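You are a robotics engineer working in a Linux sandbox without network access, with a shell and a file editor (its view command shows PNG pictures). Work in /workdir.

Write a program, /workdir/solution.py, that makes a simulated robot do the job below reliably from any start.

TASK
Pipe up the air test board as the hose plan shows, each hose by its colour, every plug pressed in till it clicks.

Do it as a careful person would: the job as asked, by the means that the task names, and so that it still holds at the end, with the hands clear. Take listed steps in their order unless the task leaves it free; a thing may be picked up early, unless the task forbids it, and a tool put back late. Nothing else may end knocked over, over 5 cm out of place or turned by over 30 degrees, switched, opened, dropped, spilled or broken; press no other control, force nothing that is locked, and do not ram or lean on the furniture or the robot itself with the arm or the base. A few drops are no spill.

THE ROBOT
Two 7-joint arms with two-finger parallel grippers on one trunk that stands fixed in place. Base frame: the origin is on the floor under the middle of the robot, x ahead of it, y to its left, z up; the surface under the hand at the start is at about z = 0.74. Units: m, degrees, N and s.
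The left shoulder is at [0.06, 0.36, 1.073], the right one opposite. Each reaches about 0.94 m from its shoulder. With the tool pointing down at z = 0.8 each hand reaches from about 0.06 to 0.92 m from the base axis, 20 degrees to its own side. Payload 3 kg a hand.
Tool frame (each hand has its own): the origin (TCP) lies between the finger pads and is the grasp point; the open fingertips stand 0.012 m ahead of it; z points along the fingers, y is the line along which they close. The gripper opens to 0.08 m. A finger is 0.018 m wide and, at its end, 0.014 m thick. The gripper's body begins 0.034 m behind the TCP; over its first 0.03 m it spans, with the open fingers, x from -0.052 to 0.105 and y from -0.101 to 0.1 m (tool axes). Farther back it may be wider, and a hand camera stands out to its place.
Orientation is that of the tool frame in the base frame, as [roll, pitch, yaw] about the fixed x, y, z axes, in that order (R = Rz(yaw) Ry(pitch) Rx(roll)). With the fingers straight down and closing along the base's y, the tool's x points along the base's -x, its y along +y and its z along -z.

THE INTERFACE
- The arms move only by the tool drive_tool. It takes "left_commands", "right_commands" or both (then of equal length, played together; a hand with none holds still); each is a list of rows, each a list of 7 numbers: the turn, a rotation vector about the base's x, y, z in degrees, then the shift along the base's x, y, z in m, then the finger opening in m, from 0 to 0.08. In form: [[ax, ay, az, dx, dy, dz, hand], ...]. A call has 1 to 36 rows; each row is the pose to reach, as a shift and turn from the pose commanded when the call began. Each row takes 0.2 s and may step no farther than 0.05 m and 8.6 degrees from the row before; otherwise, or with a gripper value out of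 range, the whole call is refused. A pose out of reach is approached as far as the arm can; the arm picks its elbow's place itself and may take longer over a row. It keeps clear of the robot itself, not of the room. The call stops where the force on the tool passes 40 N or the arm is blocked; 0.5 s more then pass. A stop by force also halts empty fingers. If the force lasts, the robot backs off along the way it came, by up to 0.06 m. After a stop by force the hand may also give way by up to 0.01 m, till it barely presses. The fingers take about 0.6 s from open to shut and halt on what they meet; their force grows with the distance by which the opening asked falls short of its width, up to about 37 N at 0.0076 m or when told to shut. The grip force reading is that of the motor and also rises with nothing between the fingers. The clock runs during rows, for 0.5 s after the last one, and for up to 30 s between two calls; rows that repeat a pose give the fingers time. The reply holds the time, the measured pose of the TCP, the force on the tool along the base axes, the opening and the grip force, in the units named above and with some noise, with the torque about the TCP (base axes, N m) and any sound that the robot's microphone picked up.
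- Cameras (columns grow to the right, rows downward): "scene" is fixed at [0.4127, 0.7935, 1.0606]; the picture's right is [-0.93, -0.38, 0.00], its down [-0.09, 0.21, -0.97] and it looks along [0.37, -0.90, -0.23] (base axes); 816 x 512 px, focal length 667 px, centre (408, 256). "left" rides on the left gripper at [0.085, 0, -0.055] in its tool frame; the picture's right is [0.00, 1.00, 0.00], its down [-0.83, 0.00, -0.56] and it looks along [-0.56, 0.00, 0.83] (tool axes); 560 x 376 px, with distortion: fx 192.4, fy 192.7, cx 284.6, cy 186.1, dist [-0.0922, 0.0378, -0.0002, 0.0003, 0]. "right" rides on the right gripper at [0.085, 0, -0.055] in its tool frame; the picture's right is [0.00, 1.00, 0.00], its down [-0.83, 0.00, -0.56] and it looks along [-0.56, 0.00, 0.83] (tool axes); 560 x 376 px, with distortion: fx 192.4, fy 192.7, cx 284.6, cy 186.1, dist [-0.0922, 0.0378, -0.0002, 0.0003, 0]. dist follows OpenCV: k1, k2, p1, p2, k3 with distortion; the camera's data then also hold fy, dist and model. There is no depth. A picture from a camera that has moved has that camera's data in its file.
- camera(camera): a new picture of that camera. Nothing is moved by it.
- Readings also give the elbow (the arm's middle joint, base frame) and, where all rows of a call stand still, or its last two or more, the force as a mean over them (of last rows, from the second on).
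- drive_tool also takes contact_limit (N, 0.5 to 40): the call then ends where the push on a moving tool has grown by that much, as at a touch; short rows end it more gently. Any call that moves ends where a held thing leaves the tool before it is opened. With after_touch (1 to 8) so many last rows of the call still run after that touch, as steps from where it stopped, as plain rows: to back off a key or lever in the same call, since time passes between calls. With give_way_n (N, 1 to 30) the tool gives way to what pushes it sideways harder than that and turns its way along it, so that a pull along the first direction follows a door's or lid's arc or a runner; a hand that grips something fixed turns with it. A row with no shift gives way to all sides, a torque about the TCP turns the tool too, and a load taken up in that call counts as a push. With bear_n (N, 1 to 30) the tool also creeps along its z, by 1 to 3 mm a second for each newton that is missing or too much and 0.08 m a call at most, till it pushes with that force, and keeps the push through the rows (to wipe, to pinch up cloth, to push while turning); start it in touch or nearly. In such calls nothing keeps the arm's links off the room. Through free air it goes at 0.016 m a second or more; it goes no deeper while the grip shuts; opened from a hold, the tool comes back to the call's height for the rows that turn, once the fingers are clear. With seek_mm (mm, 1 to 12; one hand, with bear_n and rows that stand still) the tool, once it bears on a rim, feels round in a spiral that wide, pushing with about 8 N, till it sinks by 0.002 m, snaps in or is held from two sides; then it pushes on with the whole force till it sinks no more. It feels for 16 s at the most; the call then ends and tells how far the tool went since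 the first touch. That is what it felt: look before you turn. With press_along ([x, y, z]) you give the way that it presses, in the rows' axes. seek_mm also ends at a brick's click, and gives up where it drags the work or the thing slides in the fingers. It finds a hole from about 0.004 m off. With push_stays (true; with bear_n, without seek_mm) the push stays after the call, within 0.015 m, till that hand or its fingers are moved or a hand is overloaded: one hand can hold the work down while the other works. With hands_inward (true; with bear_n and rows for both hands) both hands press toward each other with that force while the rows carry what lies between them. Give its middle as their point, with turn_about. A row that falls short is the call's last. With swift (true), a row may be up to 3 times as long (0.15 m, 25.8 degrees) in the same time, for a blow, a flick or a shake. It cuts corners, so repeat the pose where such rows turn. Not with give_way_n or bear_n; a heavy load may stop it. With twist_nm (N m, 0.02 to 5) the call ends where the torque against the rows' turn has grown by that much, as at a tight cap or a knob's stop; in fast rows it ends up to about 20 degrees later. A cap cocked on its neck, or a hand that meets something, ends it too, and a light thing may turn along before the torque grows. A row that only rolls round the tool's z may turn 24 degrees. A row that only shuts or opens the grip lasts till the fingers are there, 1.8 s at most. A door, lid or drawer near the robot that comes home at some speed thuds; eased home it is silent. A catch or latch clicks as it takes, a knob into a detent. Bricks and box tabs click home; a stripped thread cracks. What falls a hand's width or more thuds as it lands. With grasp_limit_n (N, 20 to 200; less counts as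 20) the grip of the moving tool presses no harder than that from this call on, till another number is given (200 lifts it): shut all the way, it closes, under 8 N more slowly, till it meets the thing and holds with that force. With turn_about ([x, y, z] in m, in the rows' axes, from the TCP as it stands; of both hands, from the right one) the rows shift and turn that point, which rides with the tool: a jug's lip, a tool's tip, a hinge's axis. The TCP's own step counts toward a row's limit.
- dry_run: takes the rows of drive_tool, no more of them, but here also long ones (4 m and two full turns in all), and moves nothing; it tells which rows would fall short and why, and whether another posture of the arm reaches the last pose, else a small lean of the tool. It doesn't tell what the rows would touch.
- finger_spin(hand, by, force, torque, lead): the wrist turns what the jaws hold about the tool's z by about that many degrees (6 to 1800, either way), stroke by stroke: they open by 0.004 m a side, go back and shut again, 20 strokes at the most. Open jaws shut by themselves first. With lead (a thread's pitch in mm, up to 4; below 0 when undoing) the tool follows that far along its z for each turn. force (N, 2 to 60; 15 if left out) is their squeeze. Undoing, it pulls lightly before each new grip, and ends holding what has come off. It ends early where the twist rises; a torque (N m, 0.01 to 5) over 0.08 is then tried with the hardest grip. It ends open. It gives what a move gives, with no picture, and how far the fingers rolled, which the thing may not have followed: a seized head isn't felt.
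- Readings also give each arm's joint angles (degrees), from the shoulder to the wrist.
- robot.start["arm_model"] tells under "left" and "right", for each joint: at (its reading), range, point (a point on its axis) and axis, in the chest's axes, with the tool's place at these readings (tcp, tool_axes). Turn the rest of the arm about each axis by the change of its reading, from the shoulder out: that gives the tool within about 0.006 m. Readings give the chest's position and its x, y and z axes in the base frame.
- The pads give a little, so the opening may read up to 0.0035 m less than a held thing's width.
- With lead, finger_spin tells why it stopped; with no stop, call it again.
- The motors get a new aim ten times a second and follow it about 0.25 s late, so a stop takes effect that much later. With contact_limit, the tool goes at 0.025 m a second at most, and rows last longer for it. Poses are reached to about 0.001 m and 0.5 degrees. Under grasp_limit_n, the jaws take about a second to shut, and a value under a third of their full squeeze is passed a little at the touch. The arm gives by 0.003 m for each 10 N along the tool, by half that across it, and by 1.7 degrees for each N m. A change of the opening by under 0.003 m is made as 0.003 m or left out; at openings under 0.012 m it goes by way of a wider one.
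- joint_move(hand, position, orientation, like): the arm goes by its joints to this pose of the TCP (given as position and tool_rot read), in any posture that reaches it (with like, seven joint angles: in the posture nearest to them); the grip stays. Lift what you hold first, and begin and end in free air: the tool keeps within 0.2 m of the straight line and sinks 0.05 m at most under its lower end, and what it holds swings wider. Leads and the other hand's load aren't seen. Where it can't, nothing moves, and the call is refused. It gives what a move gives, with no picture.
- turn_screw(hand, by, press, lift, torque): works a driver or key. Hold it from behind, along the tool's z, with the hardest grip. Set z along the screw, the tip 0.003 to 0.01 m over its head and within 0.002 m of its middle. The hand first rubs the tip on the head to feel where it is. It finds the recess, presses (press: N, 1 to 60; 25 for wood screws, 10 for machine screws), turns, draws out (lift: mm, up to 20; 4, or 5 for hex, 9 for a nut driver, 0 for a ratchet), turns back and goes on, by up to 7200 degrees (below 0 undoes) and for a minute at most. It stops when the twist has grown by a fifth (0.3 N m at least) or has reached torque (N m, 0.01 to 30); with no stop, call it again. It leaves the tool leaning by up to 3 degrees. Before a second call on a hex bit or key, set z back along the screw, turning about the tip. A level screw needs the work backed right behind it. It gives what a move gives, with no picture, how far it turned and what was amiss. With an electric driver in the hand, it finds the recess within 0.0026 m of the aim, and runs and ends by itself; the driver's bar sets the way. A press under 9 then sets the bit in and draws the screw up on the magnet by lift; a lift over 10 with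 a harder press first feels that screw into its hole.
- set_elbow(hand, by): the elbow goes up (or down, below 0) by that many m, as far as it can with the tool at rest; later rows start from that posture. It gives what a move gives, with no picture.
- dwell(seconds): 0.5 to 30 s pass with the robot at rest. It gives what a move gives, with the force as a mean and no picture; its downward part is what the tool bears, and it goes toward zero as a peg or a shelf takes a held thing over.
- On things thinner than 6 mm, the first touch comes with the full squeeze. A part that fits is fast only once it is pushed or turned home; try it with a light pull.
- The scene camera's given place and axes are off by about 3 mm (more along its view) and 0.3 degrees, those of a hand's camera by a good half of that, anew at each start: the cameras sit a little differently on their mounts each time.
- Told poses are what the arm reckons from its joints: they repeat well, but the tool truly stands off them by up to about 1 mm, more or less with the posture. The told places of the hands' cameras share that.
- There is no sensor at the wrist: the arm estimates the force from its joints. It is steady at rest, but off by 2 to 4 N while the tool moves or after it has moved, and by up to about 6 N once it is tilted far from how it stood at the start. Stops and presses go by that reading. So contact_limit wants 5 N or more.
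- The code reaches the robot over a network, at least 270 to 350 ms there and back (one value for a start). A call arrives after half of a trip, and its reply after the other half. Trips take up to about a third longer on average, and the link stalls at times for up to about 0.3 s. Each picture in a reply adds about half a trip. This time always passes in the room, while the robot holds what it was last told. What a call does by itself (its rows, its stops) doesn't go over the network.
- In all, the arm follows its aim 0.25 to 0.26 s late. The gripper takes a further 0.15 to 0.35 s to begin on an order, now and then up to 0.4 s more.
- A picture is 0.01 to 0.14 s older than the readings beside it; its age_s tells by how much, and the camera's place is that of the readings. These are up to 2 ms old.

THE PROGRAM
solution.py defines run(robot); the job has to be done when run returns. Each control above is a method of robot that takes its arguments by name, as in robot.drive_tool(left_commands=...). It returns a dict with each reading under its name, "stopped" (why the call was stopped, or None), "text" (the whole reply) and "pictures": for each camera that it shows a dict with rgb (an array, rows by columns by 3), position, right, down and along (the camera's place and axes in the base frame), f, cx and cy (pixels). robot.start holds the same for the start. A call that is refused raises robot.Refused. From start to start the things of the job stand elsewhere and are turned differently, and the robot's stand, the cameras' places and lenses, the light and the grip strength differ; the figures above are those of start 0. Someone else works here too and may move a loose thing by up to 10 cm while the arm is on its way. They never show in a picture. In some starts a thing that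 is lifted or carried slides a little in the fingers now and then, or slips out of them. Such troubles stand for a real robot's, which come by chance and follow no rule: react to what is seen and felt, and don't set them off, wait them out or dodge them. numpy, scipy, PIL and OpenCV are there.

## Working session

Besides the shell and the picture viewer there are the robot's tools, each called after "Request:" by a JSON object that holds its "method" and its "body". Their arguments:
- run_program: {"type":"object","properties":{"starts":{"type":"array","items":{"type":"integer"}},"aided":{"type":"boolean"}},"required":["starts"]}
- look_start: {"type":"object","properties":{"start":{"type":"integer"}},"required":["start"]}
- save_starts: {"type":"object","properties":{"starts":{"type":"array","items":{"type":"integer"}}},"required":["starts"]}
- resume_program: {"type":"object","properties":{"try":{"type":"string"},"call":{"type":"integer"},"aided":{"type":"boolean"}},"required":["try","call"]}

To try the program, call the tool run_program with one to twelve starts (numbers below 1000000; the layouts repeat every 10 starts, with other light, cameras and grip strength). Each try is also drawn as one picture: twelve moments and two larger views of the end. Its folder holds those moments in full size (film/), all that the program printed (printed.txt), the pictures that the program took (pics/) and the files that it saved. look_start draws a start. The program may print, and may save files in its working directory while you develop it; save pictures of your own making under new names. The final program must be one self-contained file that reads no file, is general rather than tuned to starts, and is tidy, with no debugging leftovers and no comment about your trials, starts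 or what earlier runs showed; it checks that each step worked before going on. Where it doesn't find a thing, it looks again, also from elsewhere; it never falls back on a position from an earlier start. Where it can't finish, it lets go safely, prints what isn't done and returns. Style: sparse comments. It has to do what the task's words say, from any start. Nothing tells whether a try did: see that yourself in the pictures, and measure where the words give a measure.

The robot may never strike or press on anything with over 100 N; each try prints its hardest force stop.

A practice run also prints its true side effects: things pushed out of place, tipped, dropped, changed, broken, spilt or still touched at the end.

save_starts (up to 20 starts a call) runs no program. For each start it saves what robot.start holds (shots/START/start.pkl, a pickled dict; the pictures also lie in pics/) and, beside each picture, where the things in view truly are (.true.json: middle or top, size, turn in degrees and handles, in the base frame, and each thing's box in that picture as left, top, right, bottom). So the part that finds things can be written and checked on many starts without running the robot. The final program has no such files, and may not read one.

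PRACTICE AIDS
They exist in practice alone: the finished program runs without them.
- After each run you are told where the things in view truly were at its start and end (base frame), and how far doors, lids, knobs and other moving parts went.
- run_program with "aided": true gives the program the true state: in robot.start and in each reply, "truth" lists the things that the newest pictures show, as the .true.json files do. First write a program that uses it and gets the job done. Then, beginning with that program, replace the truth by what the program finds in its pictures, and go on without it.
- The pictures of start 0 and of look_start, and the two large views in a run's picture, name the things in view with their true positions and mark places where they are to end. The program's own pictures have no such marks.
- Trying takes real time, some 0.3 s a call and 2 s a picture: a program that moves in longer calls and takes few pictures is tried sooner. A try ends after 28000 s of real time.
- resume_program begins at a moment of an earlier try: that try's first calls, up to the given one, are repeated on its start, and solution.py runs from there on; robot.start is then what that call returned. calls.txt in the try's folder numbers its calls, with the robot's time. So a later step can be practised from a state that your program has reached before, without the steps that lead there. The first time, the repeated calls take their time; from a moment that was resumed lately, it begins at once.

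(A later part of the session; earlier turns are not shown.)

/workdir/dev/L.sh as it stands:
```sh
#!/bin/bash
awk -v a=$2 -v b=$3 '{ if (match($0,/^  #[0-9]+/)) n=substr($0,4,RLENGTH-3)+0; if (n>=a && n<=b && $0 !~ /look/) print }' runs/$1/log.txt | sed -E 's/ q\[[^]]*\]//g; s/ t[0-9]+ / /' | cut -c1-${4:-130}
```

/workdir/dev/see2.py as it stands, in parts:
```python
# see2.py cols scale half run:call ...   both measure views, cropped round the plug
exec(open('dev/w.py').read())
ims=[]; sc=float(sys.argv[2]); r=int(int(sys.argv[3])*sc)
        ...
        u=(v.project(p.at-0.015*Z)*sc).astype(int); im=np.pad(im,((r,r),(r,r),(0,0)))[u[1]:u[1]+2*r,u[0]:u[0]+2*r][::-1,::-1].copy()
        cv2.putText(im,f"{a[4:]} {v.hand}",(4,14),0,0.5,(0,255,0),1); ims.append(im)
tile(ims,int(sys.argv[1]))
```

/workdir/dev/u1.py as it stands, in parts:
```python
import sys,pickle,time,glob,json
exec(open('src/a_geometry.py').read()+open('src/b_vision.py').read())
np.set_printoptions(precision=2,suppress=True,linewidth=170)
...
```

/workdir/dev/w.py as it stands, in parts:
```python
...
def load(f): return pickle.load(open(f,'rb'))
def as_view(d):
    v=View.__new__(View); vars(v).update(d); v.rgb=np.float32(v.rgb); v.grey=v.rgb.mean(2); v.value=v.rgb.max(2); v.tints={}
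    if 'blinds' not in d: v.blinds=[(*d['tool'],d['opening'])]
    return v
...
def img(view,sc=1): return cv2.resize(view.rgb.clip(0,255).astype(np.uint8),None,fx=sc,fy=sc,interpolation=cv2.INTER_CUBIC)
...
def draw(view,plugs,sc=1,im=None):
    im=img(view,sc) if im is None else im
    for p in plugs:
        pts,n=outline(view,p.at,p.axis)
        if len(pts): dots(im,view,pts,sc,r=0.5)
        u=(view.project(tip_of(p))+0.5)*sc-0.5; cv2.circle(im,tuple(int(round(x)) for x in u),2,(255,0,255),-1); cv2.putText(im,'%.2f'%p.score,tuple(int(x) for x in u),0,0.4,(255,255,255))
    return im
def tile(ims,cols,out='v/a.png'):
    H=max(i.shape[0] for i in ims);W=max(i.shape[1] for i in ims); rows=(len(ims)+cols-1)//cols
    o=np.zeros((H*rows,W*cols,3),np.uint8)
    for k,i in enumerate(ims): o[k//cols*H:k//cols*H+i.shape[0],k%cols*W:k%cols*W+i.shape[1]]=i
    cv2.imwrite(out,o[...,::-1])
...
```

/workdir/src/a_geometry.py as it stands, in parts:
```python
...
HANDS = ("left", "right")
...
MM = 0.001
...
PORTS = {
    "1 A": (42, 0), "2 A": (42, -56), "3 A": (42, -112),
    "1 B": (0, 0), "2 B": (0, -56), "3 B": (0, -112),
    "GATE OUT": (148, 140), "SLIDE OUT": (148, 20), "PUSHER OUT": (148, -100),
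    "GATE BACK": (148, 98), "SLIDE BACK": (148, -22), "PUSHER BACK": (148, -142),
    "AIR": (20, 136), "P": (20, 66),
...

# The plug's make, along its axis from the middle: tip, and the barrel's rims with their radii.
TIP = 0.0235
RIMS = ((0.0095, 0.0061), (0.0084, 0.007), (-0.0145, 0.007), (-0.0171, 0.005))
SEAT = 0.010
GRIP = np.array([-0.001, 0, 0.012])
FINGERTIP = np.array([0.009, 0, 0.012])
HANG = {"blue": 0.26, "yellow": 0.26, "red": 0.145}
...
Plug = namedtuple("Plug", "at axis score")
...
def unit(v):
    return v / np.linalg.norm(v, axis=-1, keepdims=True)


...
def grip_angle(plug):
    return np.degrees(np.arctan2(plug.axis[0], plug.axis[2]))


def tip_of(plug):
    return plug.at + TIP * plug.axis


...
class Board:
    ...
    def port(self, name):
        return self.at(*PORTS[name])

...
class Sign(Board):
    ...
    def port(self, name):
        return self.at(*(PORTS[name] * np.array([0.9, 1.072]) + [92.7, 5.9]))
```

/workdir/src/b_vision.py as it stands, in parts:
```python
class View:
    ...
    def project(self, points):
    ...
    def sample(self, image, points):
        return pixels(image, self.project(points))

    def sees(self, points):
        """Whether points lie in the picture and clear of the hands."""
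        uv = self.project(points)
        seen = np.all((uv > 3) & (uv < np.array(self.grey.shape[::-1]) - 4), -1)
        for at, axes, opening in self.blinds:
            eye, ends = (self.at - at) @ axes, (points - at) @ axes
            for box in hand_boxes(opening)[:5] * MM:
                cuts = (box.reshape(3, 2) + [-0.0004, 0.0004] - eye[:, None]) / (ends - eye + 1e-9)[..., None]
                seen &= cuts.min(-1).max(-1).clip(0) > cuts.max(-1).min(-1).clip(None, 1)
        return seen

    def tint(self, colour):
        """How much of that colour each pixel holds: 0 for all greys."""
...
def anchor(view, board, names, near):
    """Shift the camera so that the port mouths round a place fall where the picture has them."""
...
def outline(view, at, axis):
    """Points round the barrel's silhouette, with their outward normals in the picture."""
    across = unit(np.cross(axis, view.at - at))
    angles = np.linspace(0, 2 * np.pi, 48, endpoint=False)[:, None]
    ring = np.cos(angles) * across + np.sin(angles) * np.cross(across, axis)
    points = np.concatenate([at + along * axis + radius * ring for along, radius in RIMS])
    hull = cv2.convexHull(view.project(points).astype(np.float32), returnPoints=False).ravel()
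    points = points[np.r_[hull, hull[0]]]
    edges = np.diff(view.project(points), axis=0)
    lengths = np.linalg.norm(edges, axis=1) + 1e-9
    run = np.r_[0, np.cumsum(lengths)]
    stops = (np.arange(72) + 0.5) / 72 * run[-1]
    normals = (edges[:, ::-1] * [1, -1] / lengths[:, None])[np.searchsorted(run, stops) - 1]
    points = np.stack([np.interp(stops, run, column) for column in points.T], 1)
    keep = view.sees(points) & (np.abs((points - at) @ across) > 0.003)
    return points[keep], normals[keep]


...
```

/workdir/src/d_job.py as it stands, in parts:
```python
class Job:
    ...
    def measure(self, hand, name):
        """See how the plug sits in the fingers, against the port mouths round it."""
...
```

View /workdir/v/a.png

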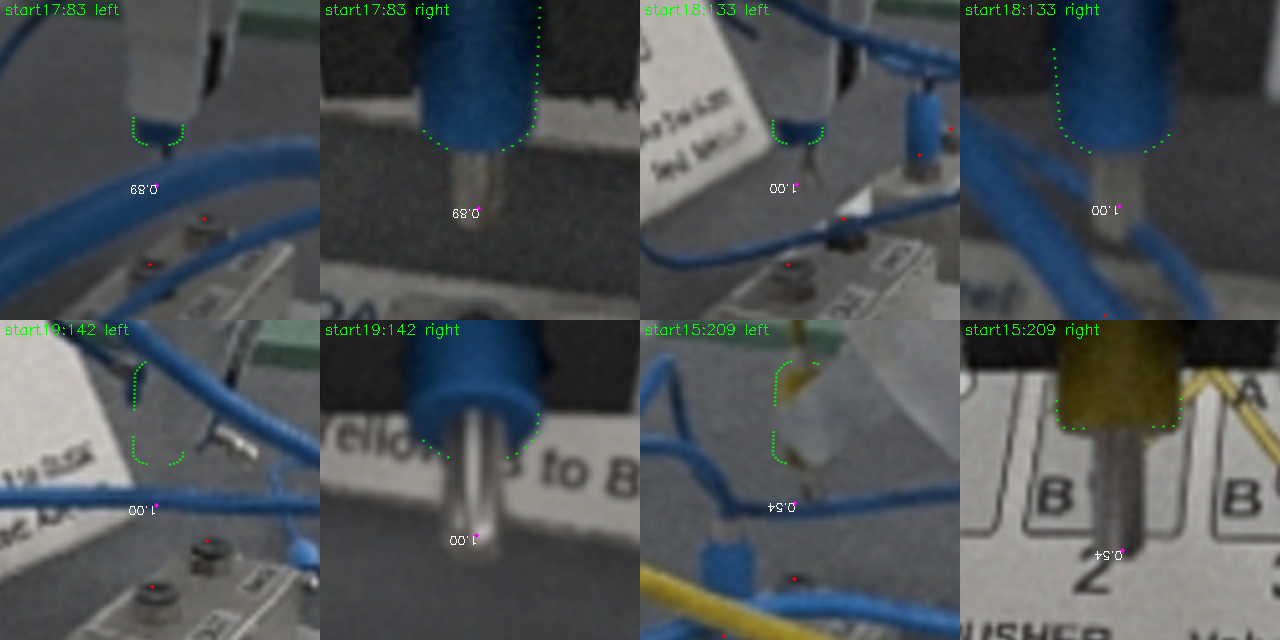

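```bash
cd /workdir && cat > dev/see3.py <<'EOF'
# see3.py cols scale half run:call(view number) ... crops round the held plug, upright, no overlay unless +
exec(open('dev/w.py').read())
import os
ims=[]; sc=float(sys.argv[2]); r=int(int(sys.argv[3])*sc)
for a in sys.argv[4:]:
    run,n=a.split(':'); run=glob.glob('runs/'+run+'*')[0]; over=n.endswith('+'); n=int(n.rstrip('+'))
    p=Plug(*load([f for f in (f'{run}/m{n+d:04d}.pkl' for d in (0,1,2)) if os.path.exists(f)][0]))
    D=load(f'{run}/v{n:04d}.pkl'); v=as_view(D['view']); im=draw(v,[p],sc) if over else img(v,sc)
    u=(v.project(p.at-0.005*p.axis)*sc).astype(int); im=np.pad(im,((r,r),(r,r),(0,0)))[u[1]:u[1]+2*r,u[0]:u[0]+2*r][::-1,::-1].copy()
    cv2.putText(im,f"{a[4:]} {v.hand}",(4,14),0,0.5,(0,255,0),1); ims.append(im)
tile(ims,int(sys.argv[1]))
EOF
python3 dev/see3.py 3 3.5 60 020_start17:83+ 020_start18:133 020_start11:131 020_start11:81 020_start11:71 020_start11:72+; grep -h "measured" runs/020_start1[01368]/log.txt | awk '{ $1=""; print}' | grep -E "angle (-?[0-9]\.|1[0-9]|2[0-9])" | cut -c1-100 | head -40
```

```text
 True at [-5.3 -0. 15.9] angle 10.6 side 0.0 tip [-1. -0. 39.] score 0.79
 True at [-6.7 -0.6 18. ] angle 24.9 side -0.2 tip [ 3.2 -0.7 39.3] score 0.58
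 True at [-5.1 -0. 17.1] angle 3.3 side 0.3 tip [-3.8 0.1 40.6] score 0.91
 True at [-5.9 -0.3 16.7] angle 13.4 side 0.4 tip [-0.5 -0.1 39.6] score 0.81
 True at [-4.7 0.3 16.9] angle 11.3 side 0.2 tip [-0.1 0.4 40. ] score 0.67
 True at [-5.8 -0.6 17.6] angle 14.6 side -0.3 tip [ 0.1 -0.7 40.4] score 0.91
 True at [-6.1 -1.3 17.2] angle 12.7 side 0.3 tip [-0.9 -1.1 40.2] score 0.56
 True at [-6.5 -0.4 14.5] angle 15.6 side -0.0 tip [-0.2 -0.4 37.1] score 0.64
 True at [-5.4 1. 15.9] angle 12.5 side -0.7 tip [-0.3 0.7 38.8] score 0.78
 True at [-4.7 0.4 14.4] angle 7.4 side -0.8 tip [-1.7 0. 37.7] score 0.79
 True at [-7.1 0.1 15.6] angle 12.1 side -0.2 tip [-2.1 0. 38.6] score 0.68
 True at [-5.4 1.2 15.1] angle 13.4 side 0.2 tip [ 0. 1.3 38. ] score 0.94
 True at [-6.2 -0.1 14.9] angle 23.9 side -0.3 tip [ 3.3 -0.2 36.4] score 0.76
 True at [-5.5 -0.2 14.6] angle 20.5 side -0.1 tip [ 2.7 -0.3 36.6] score 0.64
 True at [-5.8 -0.1 16.1] angle 14.3 side 0.6 tip [-0.1 0.2 38.8] score 0.67
 True at [-3.5 -0.1 15.8] angle 10.2 side -0.1 tip [ 0.7 -0.1 38.9] score 0.93
 True at [-5.4 -1.3 17.4] angle 19.7 side 0.1 tip [ 2.6 -1.2 39.5] score 0.84
 True at [-5.5 -0.9 16. ] angle 0.9 side -0.2 tip [-5.1 -0.9 39.5] score 0.83
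 True at [-4.6 -0.9 14.6] angle 1.2 side -0.3 tip [-4.2 -1. 38.1] score 1.00
 True at [-4. -0.7 14.2] angle 1.0 side -0.5 tip [-3.6 -0.9 37.7] score 0.98
 True at [-4.1 -1.2 14.4] angle 1.5 side -0.1 tip [-3.5 -1.3 37.9] score 0.92
```

View /workdir/v/a.png

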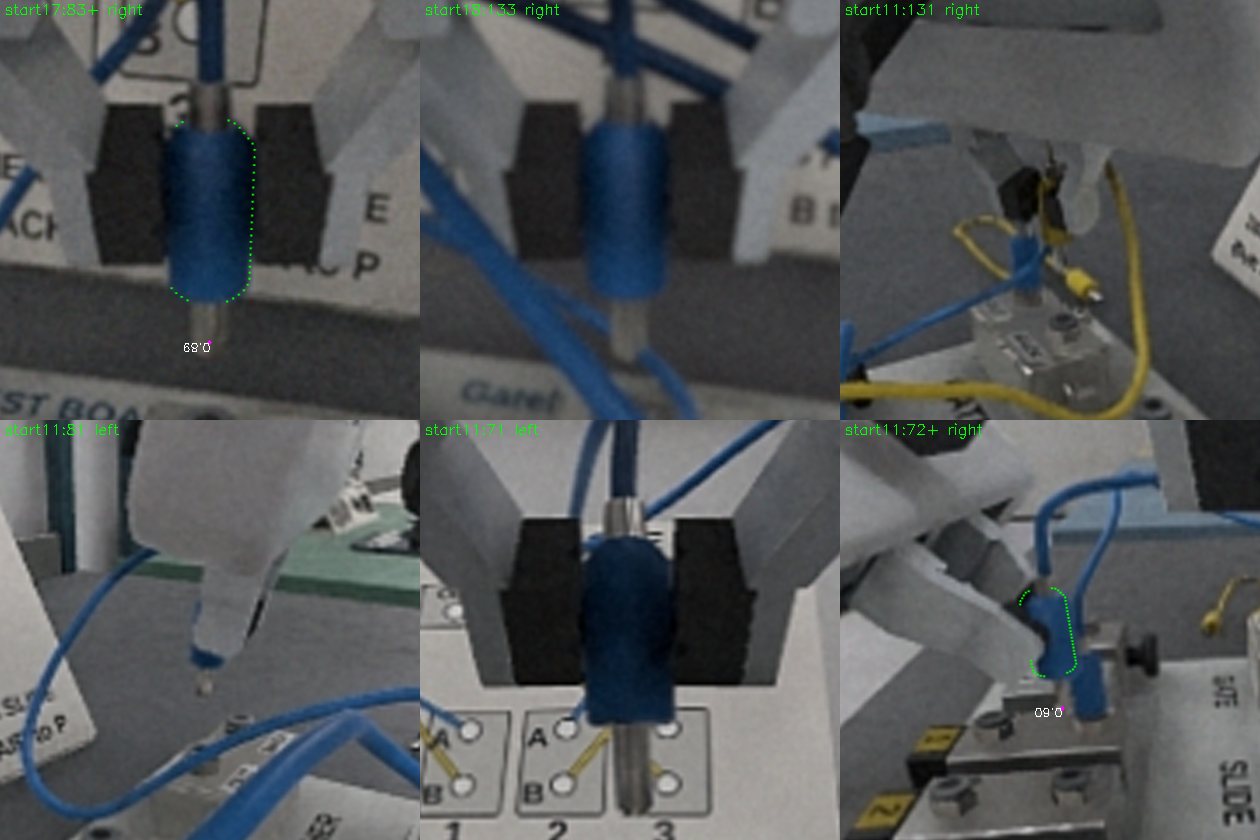

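```bash
cd /workdir && dev/L.sh 020_start16 76 95 130; echo; dev/L.sh 020_start19 80 100 130; cat dev/sim.py dev/s2.py
```

```text
  #76 gap69 room101 need216 l [ 579.4  459.9 1029.6] y0 l-0 F[0 0 0] w24.1 
  #77 gap407 room57 need216 r [ 803.9 -106.4  859. ] y10 l14 F[-1 -2  0] w12.9 
  #78 gap33 room66 need167 l [752.9  45.5 917.6] y-60 l32 F[0 0 0] w79.8 
  measured True at [-3.5 -0.1 15.8] angle 10.2 side -0.1 tip [ 0.7 -0.1 38.9] score 0.93
enter ['right', 'PUSHER OUT'] after #80
  #81 gap34 room25 need162 r [ 807.  -105.5  831.8] y10 l10 F[-4 -1  8] w12.9 
press ['right', 'PUSHER OUT'] after #81
  #82 gap33 room9 need160 r [ 806.9 -105.5  827.9] y10 l11 F[-6 -4 23] w12.9 
  #83 gap34 room8 need160 r [ 807.2 -105.4  827.7] y10 l11 F[-7 -4 26] w12.9 
  #84 gap31 room27 need160 r [ 807.3 -105.1  827.9] y10 l10 F[ 0 -6 -1] w12.9 
  #85 gap37 room27 need164 r [ 807.4 -105.5  827.9] y10 l10 F[-3  2 -1] w12.9 
  #86 gap34 room27 need162 r [ 807.4 -105.3  827.9] y10 l10 F[-4 -2 -2] w12.9 
  play 0.4
  #87 gap34 room-2 need0 r [ 808.2 -104.7  827.9] y10 l10 F[-1 -2  0] w23.8 
  #88 gap36 room3 need0 r [ 819.1 -103.9  845.1] y10 l10 F[-5 -2  2] w5.3 
  #89 gap40 room-2 need0 r [ 819.  -103.5  845.1] y10 l11 F[-6 -2 22] w4.9 
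  #90 gap39 room-2 need0 r [ 819.  -103.4  845.1] y10 l11 F[-7 -2 28] w4.9 
  #91 gap39 room-2 need0 r [ 819.1 -103.5  845. ] y10 l11 F[-5 -1 31] w4.9 
  #92 gap38 room-2 need0 r [ 818.9 -103.5  845. ] y10 l11 F[-3 -2 34] w4.9 
  #93 gap39 room-2 need0 r [ 819.2 -103.4  845. ] y10 l10 F[-2  0  0] w23.8 
  #94 gap33 room9 need0 r [ 801.9 -107.   963.9] y10 l10 F[-2 -1  0] w23.8 
back_off [] after #94
TROUBLE the plug did not click into PUSHER OUT
  #95 gap34 room66 need0 l [752.8  45.8 917.9] y-60 l32 F[ 0  0 -1] w79.8 r [ 802.  -106.9  963.9] y10 l10 F[-1 -1  0] w23.8 

  #80 gap453 room57 need217 r [ 804.8 -156.   859. ] y10 l14 F[-1 -2 -1] w12.9 
  #81 gap33 room66 need167 l [753.2  -3.7 917.9] y-60 l32 F[-2  0  3] w80.1 
  measured True at [-6.   0.5 16.2] angle 6.4 side 0.5 tip [-3.4  0.7 39.5] score 0.78
  #84 gap36 room58 need167 r [ 806.3 -156.2  861.4] y10 l7 F[ 0 -1 -1] w12.9 
  measured True at [-5.6  0.6 15.6] angle 3.4 side 0.4 tip [-4.2  0.7 39. ] score 0.98
enter ['right', 'PUSHER OUT'] after #86
  #87 gap39 room26 need164 r [ 809.  -154.9  832.4] y10 l4 F[1 0 8] w12.9 
press ['right', 'PUSHER OUT'] after #87
  #88 gap40 room11 need161 r [ 811.  -154.4  829.9] y10 l5 F[-1 -1 26] w12.9 
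  #89 gap40 room11 need161 r [ 811.  -154.4  829.8] y10 l5 F[-1 -1 26] w12.9 
  #90 gap39 room30 need163 r [ 811.3 -153.6  830.8] y10 l4 F[ 2 -5  0] w12.9 
  #91 gap45 room30 need167 r [ 812.  -154.8  831.5] y10 l4 F[-3  4  2] w12.9 
  #92 gap42 room30 need165 r [ 811.9 -154.5  831.6] y10 l4 F[-1 -1  2] w12.9 
  play 1.3
  #93 gap43 room-2 need0 r [ 812.7 -154.3  831.2] y10 l4 F[-2 -2  0] w24.0 
  #94 gap47 room3 need0 r [ 822.3 -152.4  842.4] y10 l4 F[ 0 -1  1] w0.0 
  #95 gap47 room-1 need0 r [ 818.9 -153.1  826.6] y10 l4 F[-1 -2  0] w0.0 
  #96 gap47 room-2 need0 r [ 818.1 -153.8  821.9] y10 l4 F[-2 -1 -2] w0.0 
  #97 gap47 room-2 need0 r [ 817.3 -153.2  816.7] y10 l4 F[ 0 -2 -2] w0.0 
  #98 gap46 room-2 need0 r [ 816.1 -154.1  811.8] y10 l4 F[ 0 -2 -2] w0.0 
  #99 gap47 room-2 need0 r [ 816.1 -154.1  811.8] y10 l4 F[ 0 -2 -2] w24.0 
  #100 gap34 room3 need0 r [ 810.4 -155.1  931.2] y10 l4 F[ 0 -1  0] w24.0 
back_off [] after #100
TROUBLE the plug did not click into PUSHER OUT
exec(open('dev/w.py').read())
def NEED(a, b): return 1000 * (np.linalg.norm(a[0] - 0.0435 * a[1] - b[0] + 0.0435 * b[1]) + 0.046)
class Sim:
    def __init__(s,k,verbose=False):
        s.job,_=job_of(k); j=s.job; H=j.hands; s.q={h:H.arms[h].posture for h in HANDS}; s.v=verbose; s.t=0
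        for h in HANDS: H.aim[h]=(H.arms[h].home[:3],axes_of(H.arms[h].home))
        H.measured=lambda h:H.aim[h]; H.width=lambda h:max(H.opening[h],0.0125); H.force=lambda h:np.zeros(3); H.send=s.send
        H.look=lambda h:type('V',(),{'at':H.aim[h][0]+0.1})
        def unwind(h): s.q[h]=H.arms[h].posture
        H.unwind=unwind; H.check_path=lambda r:None
        j.measure=lambda *a:True; j.depth=lambda *a:0.01
        def push(h,p,*a): j.move({h:shifted(p,-0.0045*Z)}); return True
        j.push=push
        globals()['hanging_plugs']=lambda v,c,at,r:[Plug(at,-Z,1)]; globals()['fit_plug']=lambda v,c,p,*a:p
        j.plan=[('blue','1 A','GATE OUT'),('blue','2 A','PUSHER OUT'),('blue','3 A','SLIDE OUT'),('yellow','1 B','GATE BACK'),('yellow','2 B','PUSHER BACK'),('yellow','3 B','SLIDE BACK'),('red','AIR','P')]
        mv=H.move
        if verbose: j.move=lambda *legs:[mv(l) for l in legs if len(set(l)-{'wait'})]
    def send(s,rows):
        j=s.job; H=j.hands; now={h:(H.pose(h),H.opening[h]) for h in HANDS}; g=r=999; need=0; bad=set()
        for row in rows:
            now.update(row); g=min(g,hands_gap(*now.values()))
            r=min([r]+[j.room(p,round(max(o,0.013),3),j.seated-set(j.link[1:])) for p,o in row.values()])
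            ends=[(now[h][0][:3]+axes_of(now[h][0])@x.at,axes_of(now[h][0])@x.axis) for h,x in j.held.items() if x]
            if ends: ends+=[(j.board.port(k)+SEAT*Z,-Z) for k in j.link[1:] if k in j.seated]
            if len(ends)==2: need=max(need,NEED(*ends))
            for h,(p,o) in row.items():
                q=H.arms[h].follow(s.q[h],[p,p])
                if q is None: bad.add(h)
                else: s.q[h]=q
        for h,(p,o) in rows[-1].items(): H.aim[h]=(p[:3],axes_of(p)); H.opening[h]=o
        s.t+=0.2*len(rows)+0.9
        import inspect; fn=[f.function for f in inspect.stack()[2:5] if f.function not in ('<module>',)]
        lim=180 if j.link[0]=='red' else 275
        if s.v or g<10 or r<1 or need>lim or bad: print('   ',j.link[1],'<'.join(fn),f'gap{g:.0f} room{r:.0f} need{need:.0f}',*bad, *([now[h][0] for h in rows[0]] if s.v else []))
        return []
    def pick(s,h,link):
        j=s.job; j.link=link; p=pose((0.72,SIDE[h]*0.3+j.board.origin[1],0.757),90*SIDE[h],-45)
        s.q[h]=j.arms[h].follow(j.arms[h].posture,steps([j.arms[h].home,shifted(p,0.1*Z),p])); j.hands.aim[h]=(p[:3],axes_of(p)); j.hands.opening[h]=0; j.held[h]=Plug(GRIP,grip_axis(45),1)
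if __name__=='__main__':
  for k in map(int,sys.argv[1].split(',')):
    for h in HANDS:
        s=Sim(k); j=s.job; print('layout',k,h); piv=[]
        P=j.pivot; j.pivot=lambda hand:(piv.append(j.link[2]),P(hand))
        for link in j.plan:
            s.pick(h,link)
            try:
                while link in j.todo(): j.step(j.todo())
            except Trouble as t: print('   TROUBLE',link,t); j.seated|=set(link[1:]); j.held.update(left=None,right=None); j.go_home(*HANDS)
        print('  ',round(s.t),piv)
__name__='x'; exec(open('dev/sim.py').read())
np.set_printoptions(precision=3)
for h in HANDS:
    s=Sim(int(sys.argv[1]),True); j=s.job; link=j.plan[int(sys.argv[2])]
    for l in j.plan[:j.plan.index(link)]: j.seated|=set(l[1:])
    s.pick(h,link); print(h)
    while link in j.todo(): j.step(j.todo())
```

```bash
cd /workdir && cat > dev/cases.py <<'EOF'
exec(open('dev/w.py').read())
import os
def cases(pat):
    for f in sorted(glob.glob(f'runs/{pat}*/m*.pkl')):
        run=os.path.dirname(f); n=int(f[-8:-4]); old=Plug(*load(f))
        try: Ds=[load(f'{run}/v{k:04d}.pkl') for k in (n-1,n)]
        except FileNotFoundError: continue
        D=Ds[1]; b=Board(*D['board']); vs=[as_view(d['view']) for d in Ds]
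        k=int(np.argmin([np.linalg.norm(bl[0]-old.at) for bl in vs[1].blinds])); hand=HANDS[k]; at,axes,_=vs[1].blinds[k]
        name=min(PORTS,key=lambda q:np.linalg.norm(b.port(q)-tip_of(old)))
        vs=[anchor(v,b,PORTS.keys()-D['seated'],b.port(name)) for v in vs]
        yield dict(id=f'{run[5:]}:{n}',views=vs,hand=hand,at=at,axes=axes,old=old,prior=Plug(*D['held'][hand]),colour=D['link'][0],name=name,board=b)
EOF
cat > dev/b1.py <<'EOF'
exec(open('dev/cases.py').read())
res=[]
for c in cases('020'):
    p=c['old']; ang=grip_angle(Plug(0,p.axis@c['axes'],0))
    if ang<35 or p.score<0.6: continue
    v=[v for v in c['views'] if v.hand==c['hand']][0]
    d=v.at-p.at; t=unit(d-(d@p.axis)*p.axis); s=np.arange(-34,18,0.1)
    out=[]
    for r,lo,hi,sg in ((0.0033,-32,-22,1),(0.006,-21,-12,-1),(0.0045,5,14,1)):
        prof=v.sample(v.tint(c['colour']),p.at+s[:,None]*MM*p.axis+r*t).clip(0)
        dr=sg*(prof[:-12]-prof[12:]); ss=s[6:-6]; m=(ss>lo)&(ss<hi); top=dr[m].max(); w=(dr*m-0.6*top).clip(0); out.append((w*ss).sum()/w.sum())
    res.append(out); print(c['id'],c['colour'],round(ang),np.array(out))
print(np.median(res,0),np.std(res,0))
EOF
python3 dev/b1.py | tail -25
```

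```text
020_start15:118 blue 46 [-23.17 -16.35   9.56]
020_start15:160 yellow 47 [-23.44 -17.05   9.11]
020_start15:226 yellow 57 [-25.69 -18.79   7.61]
020_start16:32 blue 46 [-23.64 -16.83   9.36]
020_start16:41 blue 44 [-24.04 -17.28   9.41]
020_start16:70 blue 44 [-23.39 -16.58   9.66]
020_start16:106 blue 39 [-24.06 -17.13   9.65]
020_start17:34 blue 46 [-27.69 -16.61   9.81]
020_start17:43 blue 43 [-23.38 -16.84   9.38]
020_start17:123 blue 42 [-23.81 -17.53   9.07]
020_start17:149 blue 43 [-22.88 -16.1    9.78]
020_start17:159 blue 50 [-23.3  -16.61   9.19]
020_start17:200 blue 42 [-22.83 -15.96   9.76]
020_start17:322 yellow 43 [-23.47 -17.     9.55]
020_start17:332 yellow 48 [-24.02 -16.81   9.38]
020_start17:363 blue 49 [-23.4  -16.19  10.47]
020_start18:32 blue 44 [-23.71 -16.42   9.18]
020_start18:41 blue 44 [-23.98 -17.21   9.25]
020_start18:116 blue 42 [-23.44 -16.8    9.21]
020_start19:34 blue 43 [-23.33 -16.71   9.47]
020_start19:43 blue 43 [-23.58 -17.3    9.36]
020_start19:72 blue 41 [-23.34 -16.96   9.03]
020_start19:183 blue 44 [-23.56 -16.57   9.16]
020_start19:234 blue 43 [-23.15 -16.44   9.41]
[-23.56 -16.96   9.38] [0.75 0.55 0.5 ]
```

```bash
cd /workdir && cp -r src v/src_020 && python3 - <<'EOF'
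import re
p='src/a_geometry.py'; s=open(p).read()
s=s.replace('''# The plug's make, along its axis from the middle: tip, and the barrel's rims with their radii.
TIP = 0.0235
RIMS = ((0.0095, 0.0061), (0.0084, 0.007), (-0.0145, 0.007), (-0.0171, 0.005))
''','''# The plug's make, along its axis from the middle: tip, and the barrel's rims with their radii.
TIP = 0.0235
RIMS = ((0.0095, 0.0061), (0.0084, 0.007), (-0.0145, 0.007), (-0.0171, 0.005))
# Where colour meets metal, by the way to the metal and the rims that may form the edge.
BANDS = ((1, (*RIMS[:2], (0.0095, 0.003))), (-1, (*RIMS[2:], (-0.0171, 0.004))), (1, ((-TIP, 0.0033),)))
''')
open(p,'w').write(s)
p='src/b_vision.py'; s=open(p).read()
s=s.replace("[-0.0004, 0.0004]","[-0.0013, 0.0013]")
s=s.replace('''    keep = view.sees(points) & (np.abs((points - at) @ across) > 0.003)
    return points[keep], normals[keep]
''','''    sides = np.abs((points - at) @ across) > 0.003
    points, normals = points[sides], normals[sides]
    front = unit(np.cross(across, axis) + np.linspace(-0.3, 0.3, 5)[:, None] * across)
    for way, rims in BANDS:
        normal = way * unit(view.project(at + MM * axis) - view.project(at))
        edge = max((at + along * axis + radius * front for along, radius in rims), key=lambda e: view.project(e[2]) @ normal)
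        points, normals = np.r_[points, edge], np.r_[normals, [normal] * len(edge)]
    seen = view.sees(points)
    return points[seen], normals[seen]
''')
open(p,'w').write(s)
EOF
cat > dev/b2.py <<'EOF'
exec(open('dev/cases.py').read())
def meas(c):
    j=Job.__new__(Job); j.link=(c['colour'],); j.board=c['board']; j.seated=set(); j.held={c['hand']:c['prior']}
    class H: pass
    j.hands=H(); vs={v.hand:v for v in c['views']}; j.hands.look=lambda h:vs[h]; j.hands.measured=lambda h:(c['at'],c['axes'])
    g=globals(); a=g['anchor']; g['anchor']=lambda v,*x:v
    ok=j.measure(c['hand'],c['name']); g['anchor']=a
    return ok,j.held[c['hand']]
if __name__=='__main__':
  lo,hi=map(float,sys.argv[2:4]); ims=[]
  for c in cases(sys.argv[1]):
    o=Plug((c['old'].at-c['at'])@c['axes'],c['old'].axis@c['axes'],c['old'].score)
    if not lo<=grip_angle(c['prior'])<hi: continue
    ok,p=meas(c)
    print(f"{c['id']:16} {c['name']:11} prior {grip_angle(c['prior']):3.0f} old {grip_angle(o):4.1f} {tip_of(o)*1000} {o.score:.2f} new {ok:d} {grip_angle(p):4.1f} {tip_of(p)*1000} {p.score:.2f}")
    w=Plug(c['at']+c['axes']@p.at,c['axes']@p.axis,p.score)
    for v in c['views']:
        sc=4 if v.hand!=c['hand'] else 1.6; r=80; im=draw(v,[w],sc); u=(v.project(w.at+0.004*w.axis)*sc).astype(int); im=np.pad(im,((r,r),(r,r),(0,0)))[u[1]:u[1]+2*r,u[0]:u[0]+2*r][::-1,::-1].copy()
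        cv2.putText(im,c['id'][9:],(4,14),0,0.5,(0,255,0),1); ims.append(im)
  tile(ims,8)
EOF
python3 dev/b2.py 020 -10 30
```

```text
020_start10:85   PUSHER OUT  prior  14 old 10.6 [-0.97 -0.02 39.01] 0.79 new 1 20.2 [ 2.29  0.21 38.38] 0.71
020_start10:133  SLIDE OUT   prior  14 old 24.9 [ 3.24 -0.66 39.28] 0.58 new 1 22.7 [ 2.16 -0.3  39.68] 0.76
020_start10:136  SLIDE OUT   prior  25 old  3.3 [-3.8   0.08 40.58] 0.91 new 1 18.4 [ 1.16  0.02 39.92] 0.84
020_start10:142  SLIDE OUT   prior   3 old 13.4 [-0.49 -0.08 39.57] 0.81 new 1 18.8 [ 1.06 -0.39 39.36] 0.89
020_start10:148  SLIDE OUT   prior  13 old 11.3 [-0.06  0.4  39.96] 0.67 new 1 23.5 [ 4.4   1.36 38.74] 0.64
020_start10:199  PUSHER OUT  prior  14 old 46.2 [13.57 -0.4  30.72] 0.58 new 1 66.8 [20.17  0.04 20.5 ] 0.84
020_start10:232  PUSHER OUT  prior  14 old 14.6 [ 0.12 -0.69 40.35] 0.91 new 1 17.3 [ 1.21 -0.42 39.77] 0.80
020_start10:280  GATE BACK   prior  14 old 12.7 [-0.91 -1.15 40.16] 0.56 new 1 16.2 [ 0.19 -1.18 40.01] 0.62
020_start10:364  SLIDE BACK  prior  14 old 15.6 [-0.17 -0.37 37.14] 0.64 new 1 17.5 [ 0.88 -0.13 36.39] 0.65
020_start11:82   PUSHER OUT  prior  14 old 12.5 [-0.32  0.69 38.84] 0.78 new 1 14.3 [ 0.32  0.69 38.62] 0.93
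020_start11:131  GATE BACK   prior  14 old  7.4 [-1.68  0.05 37.74] 0.79 new 1 17.7 [ 1.74 -0.02 37.28] 0.78
020_start11:219  SLIDE OUT   prior  14 old 12.1 [-2.14  0.02 38.61] 0.68 new 1 19.4 [ 0.21  0.12 38.22] 0.79
020_start11:267  SLIDE BACK  prior  14 old 13.4 [ 0.02  1.27 37.96] 0.94 new 1 15.2 [ 0.89  1.09 37.28] 0.84
020_start13:83   PUSHER OUT  prior  14 old 23.9 [ 3.31 -0.2  36.36] 0.76 new 1 26.9 [ 5.11  0.83 35.37] 0.72
020_start13:86   PUSHER OUT  prior  24 old 20.5 [ 2.71 -0.26 36.57] 0.64 new 1 23.8 [ 4.4  -0.36 35.75] 0.70
020_start13:128  SLIDE OUT   prior  14 old 14.3 [-0.06  0.16 38.85] 0.67 new 1 20.4 [ 2.48 -0.39 38.07] 0.79
020_start15:80   PUSHER OUT  prior  14 old  3.5 [-3.4  -1.15 37.92] 0.86 new 1 22.2 [ 2.71 -1.34 37.23] 0.74
020_start15:83   PUSHER OUT  prior   4 old 10.6 [-1.27 -0.59 37.63] 0.94 new 1 23.4 [ 2.59 -0.54 36.92] 0.76
020_start15:86   PUSHER OUT  prior  11 old 12.4 [-0.61 -1.28 38.14] 0.74 new 1 24.1 [ 3.04 -1.29 37.19] 0.69
020_start15:128  SLIDE OUT   prior  14 old 18.5 [ 2.58 -0.77 38.81] 0.79 new 1 22.4 [ 3.87 -0.81 38.33] 0.93
020_start15:170  GATE BACK   prior  14 old 13.6 [ 0.32 -1.44 38.09] 0.75 new 1 15.5 [ 1.17 -1.58 37.83] 0.84
020_start16:80   PUSHER OUT  prior  14 old 10.2 [ 0.65 -0.12 38.88] 0.93 new 1 22.2 [ 4.47 -0.14 38.19] 0.84
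020_start16:106  PUSHER OUT  prior  30 old 38.9 [12.04 -0.6  27.24] 0.75 new 1 40.7 [14.65 -0.11 25.35] 0.91
020_start17:80   PUSHER OUT  prior  14 old  3.3 [-3.84  0.87 38.39] 0.87 new 1 15.1 [ 0.55  1.01 37.71] 0.63
020_start17:83   PUSHER OUT  prior   3 old  4.0 [-3.46  0.82 38.13] 0.89 new 1 15.3 [ 0.51  0.88 37.54] 0.82
020_start17:107  PUSHER OUT  prior   4 old  8.6 [ 1.2   1.18 36.99] 0.49 new 1 28.1 [ 8.01  1.07 34.67] 0.79
020_start17:123  PUSHER OUT  prior   9 old 41.7 [13.51  0.43 30.89] 0.74 new 1 38.5 [12.26  0.9  31.2 ] 0.66
020_start17:159  PUSHER OUT  prior  14 old 50.4 [16.43  0.76 30.74] 0.71 new 1 51.9 [16.74  0.63 30.24] 0.80
020_start17:210  PUSHER OUT  prior  14 old 11.8 [-3.54  1.2  45.69] 0.84 new 1  8.0 [-4.78  1.12 45.94] 0.83
020_start17:259  GATE BACK   prior  14 old  4.4 [-3.19  0.42 37.92] 0.74 new 1 17.3 [ 0.53  0.2  37.99] 0.72
020_start17:263  GATE BACK   prior   4 old  5.2 [-2.23  0.47 37.95] 0.87 new 1 14.4 [ 0.86  0.28 37.57] 0.80
020_start17:286  GATE BACK   prior  30 old 30.3 [ 9.99  0.32 36.42] 0.84 new 1 31.2 [10.36  0.23 36.34] 0.77
020_start17:379  SLIDE OUT   prior  14 old -1.2 [-4.9   0.17 38.88] 0.98 new 1 16.6 [ 1.06  0.08 38.47] 0.68
020_start18:80   PUSHER OUT  prior  14 old 19.7 [ 2.56 -1.21 39.49] 0.84 new 1 21.7 [ 3.23 -1.21 39.29] 0.84
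020_start18:127  SLIDE OUT   prior  14 old  0.9 [-5.1  -0.94 39.5 ] 0.83 new 1 23.2 [ 2.07 -0.8  38.71] 0.79
020_start18:133  SLIDE OUT   prior   1 old  1.2 [-4.16 -1.03 38.07] 1.00 new 1 23.0 [ 2.42 -0.74 37.61] 0.81
020_start18:162  SLIDE OUT   prior   1 old  1.0 [-3.62 -0.92 37.69] 0.98 new 1 21.4 [ 2.57 -0.93 37.24] 0.72
020_start18:191  SLIDE OUT   prior   1 old  1.5 [-3.5  -1.27 37.93] 0.92 new 1 23.0 [ 3.25 -1.1  37.22] 0.86
020_start19:83   PUSHER OUT  prior  14 old  6.4 [-3.42  0.68 39.52] 0.78 new 1 22.5 [ 1.7   0.11 38.77] 0.65
020_start19:86   PUSHER OUT  prior   6 old  3.4 [-4.2   0.71 39.01] 0.98 new 1 20.4 [ 1.25  0.51 38.35] 0.80
020_start19:142  PUSHER OUT  prior  14 old 14.0 [-0.45 -0.   37.83] 1.00 new 1 71.0 [20.17  1.   18.38] 0.70
020_start19:193  PUSHER OUT  prior  14 old 23.0 [ 0.52  1.07 39.24] 0.93 new 1 24.6 [ 1.49  0.69 38.46] 0.69
020_start19:196  PUSHER OUT  prior  23 old 21.3 [ 0.7   0.93 39.52] 0.90 new 1 21.8 [ 1.02  0.16 38.99] 0.73
020_start19:245  SLIDE OUT   prior  14 old -2.1 [-5.01  0.68 38.49] 0.96 new 1 14.6 [ 0.46  0.39 38.29] 0.88
```

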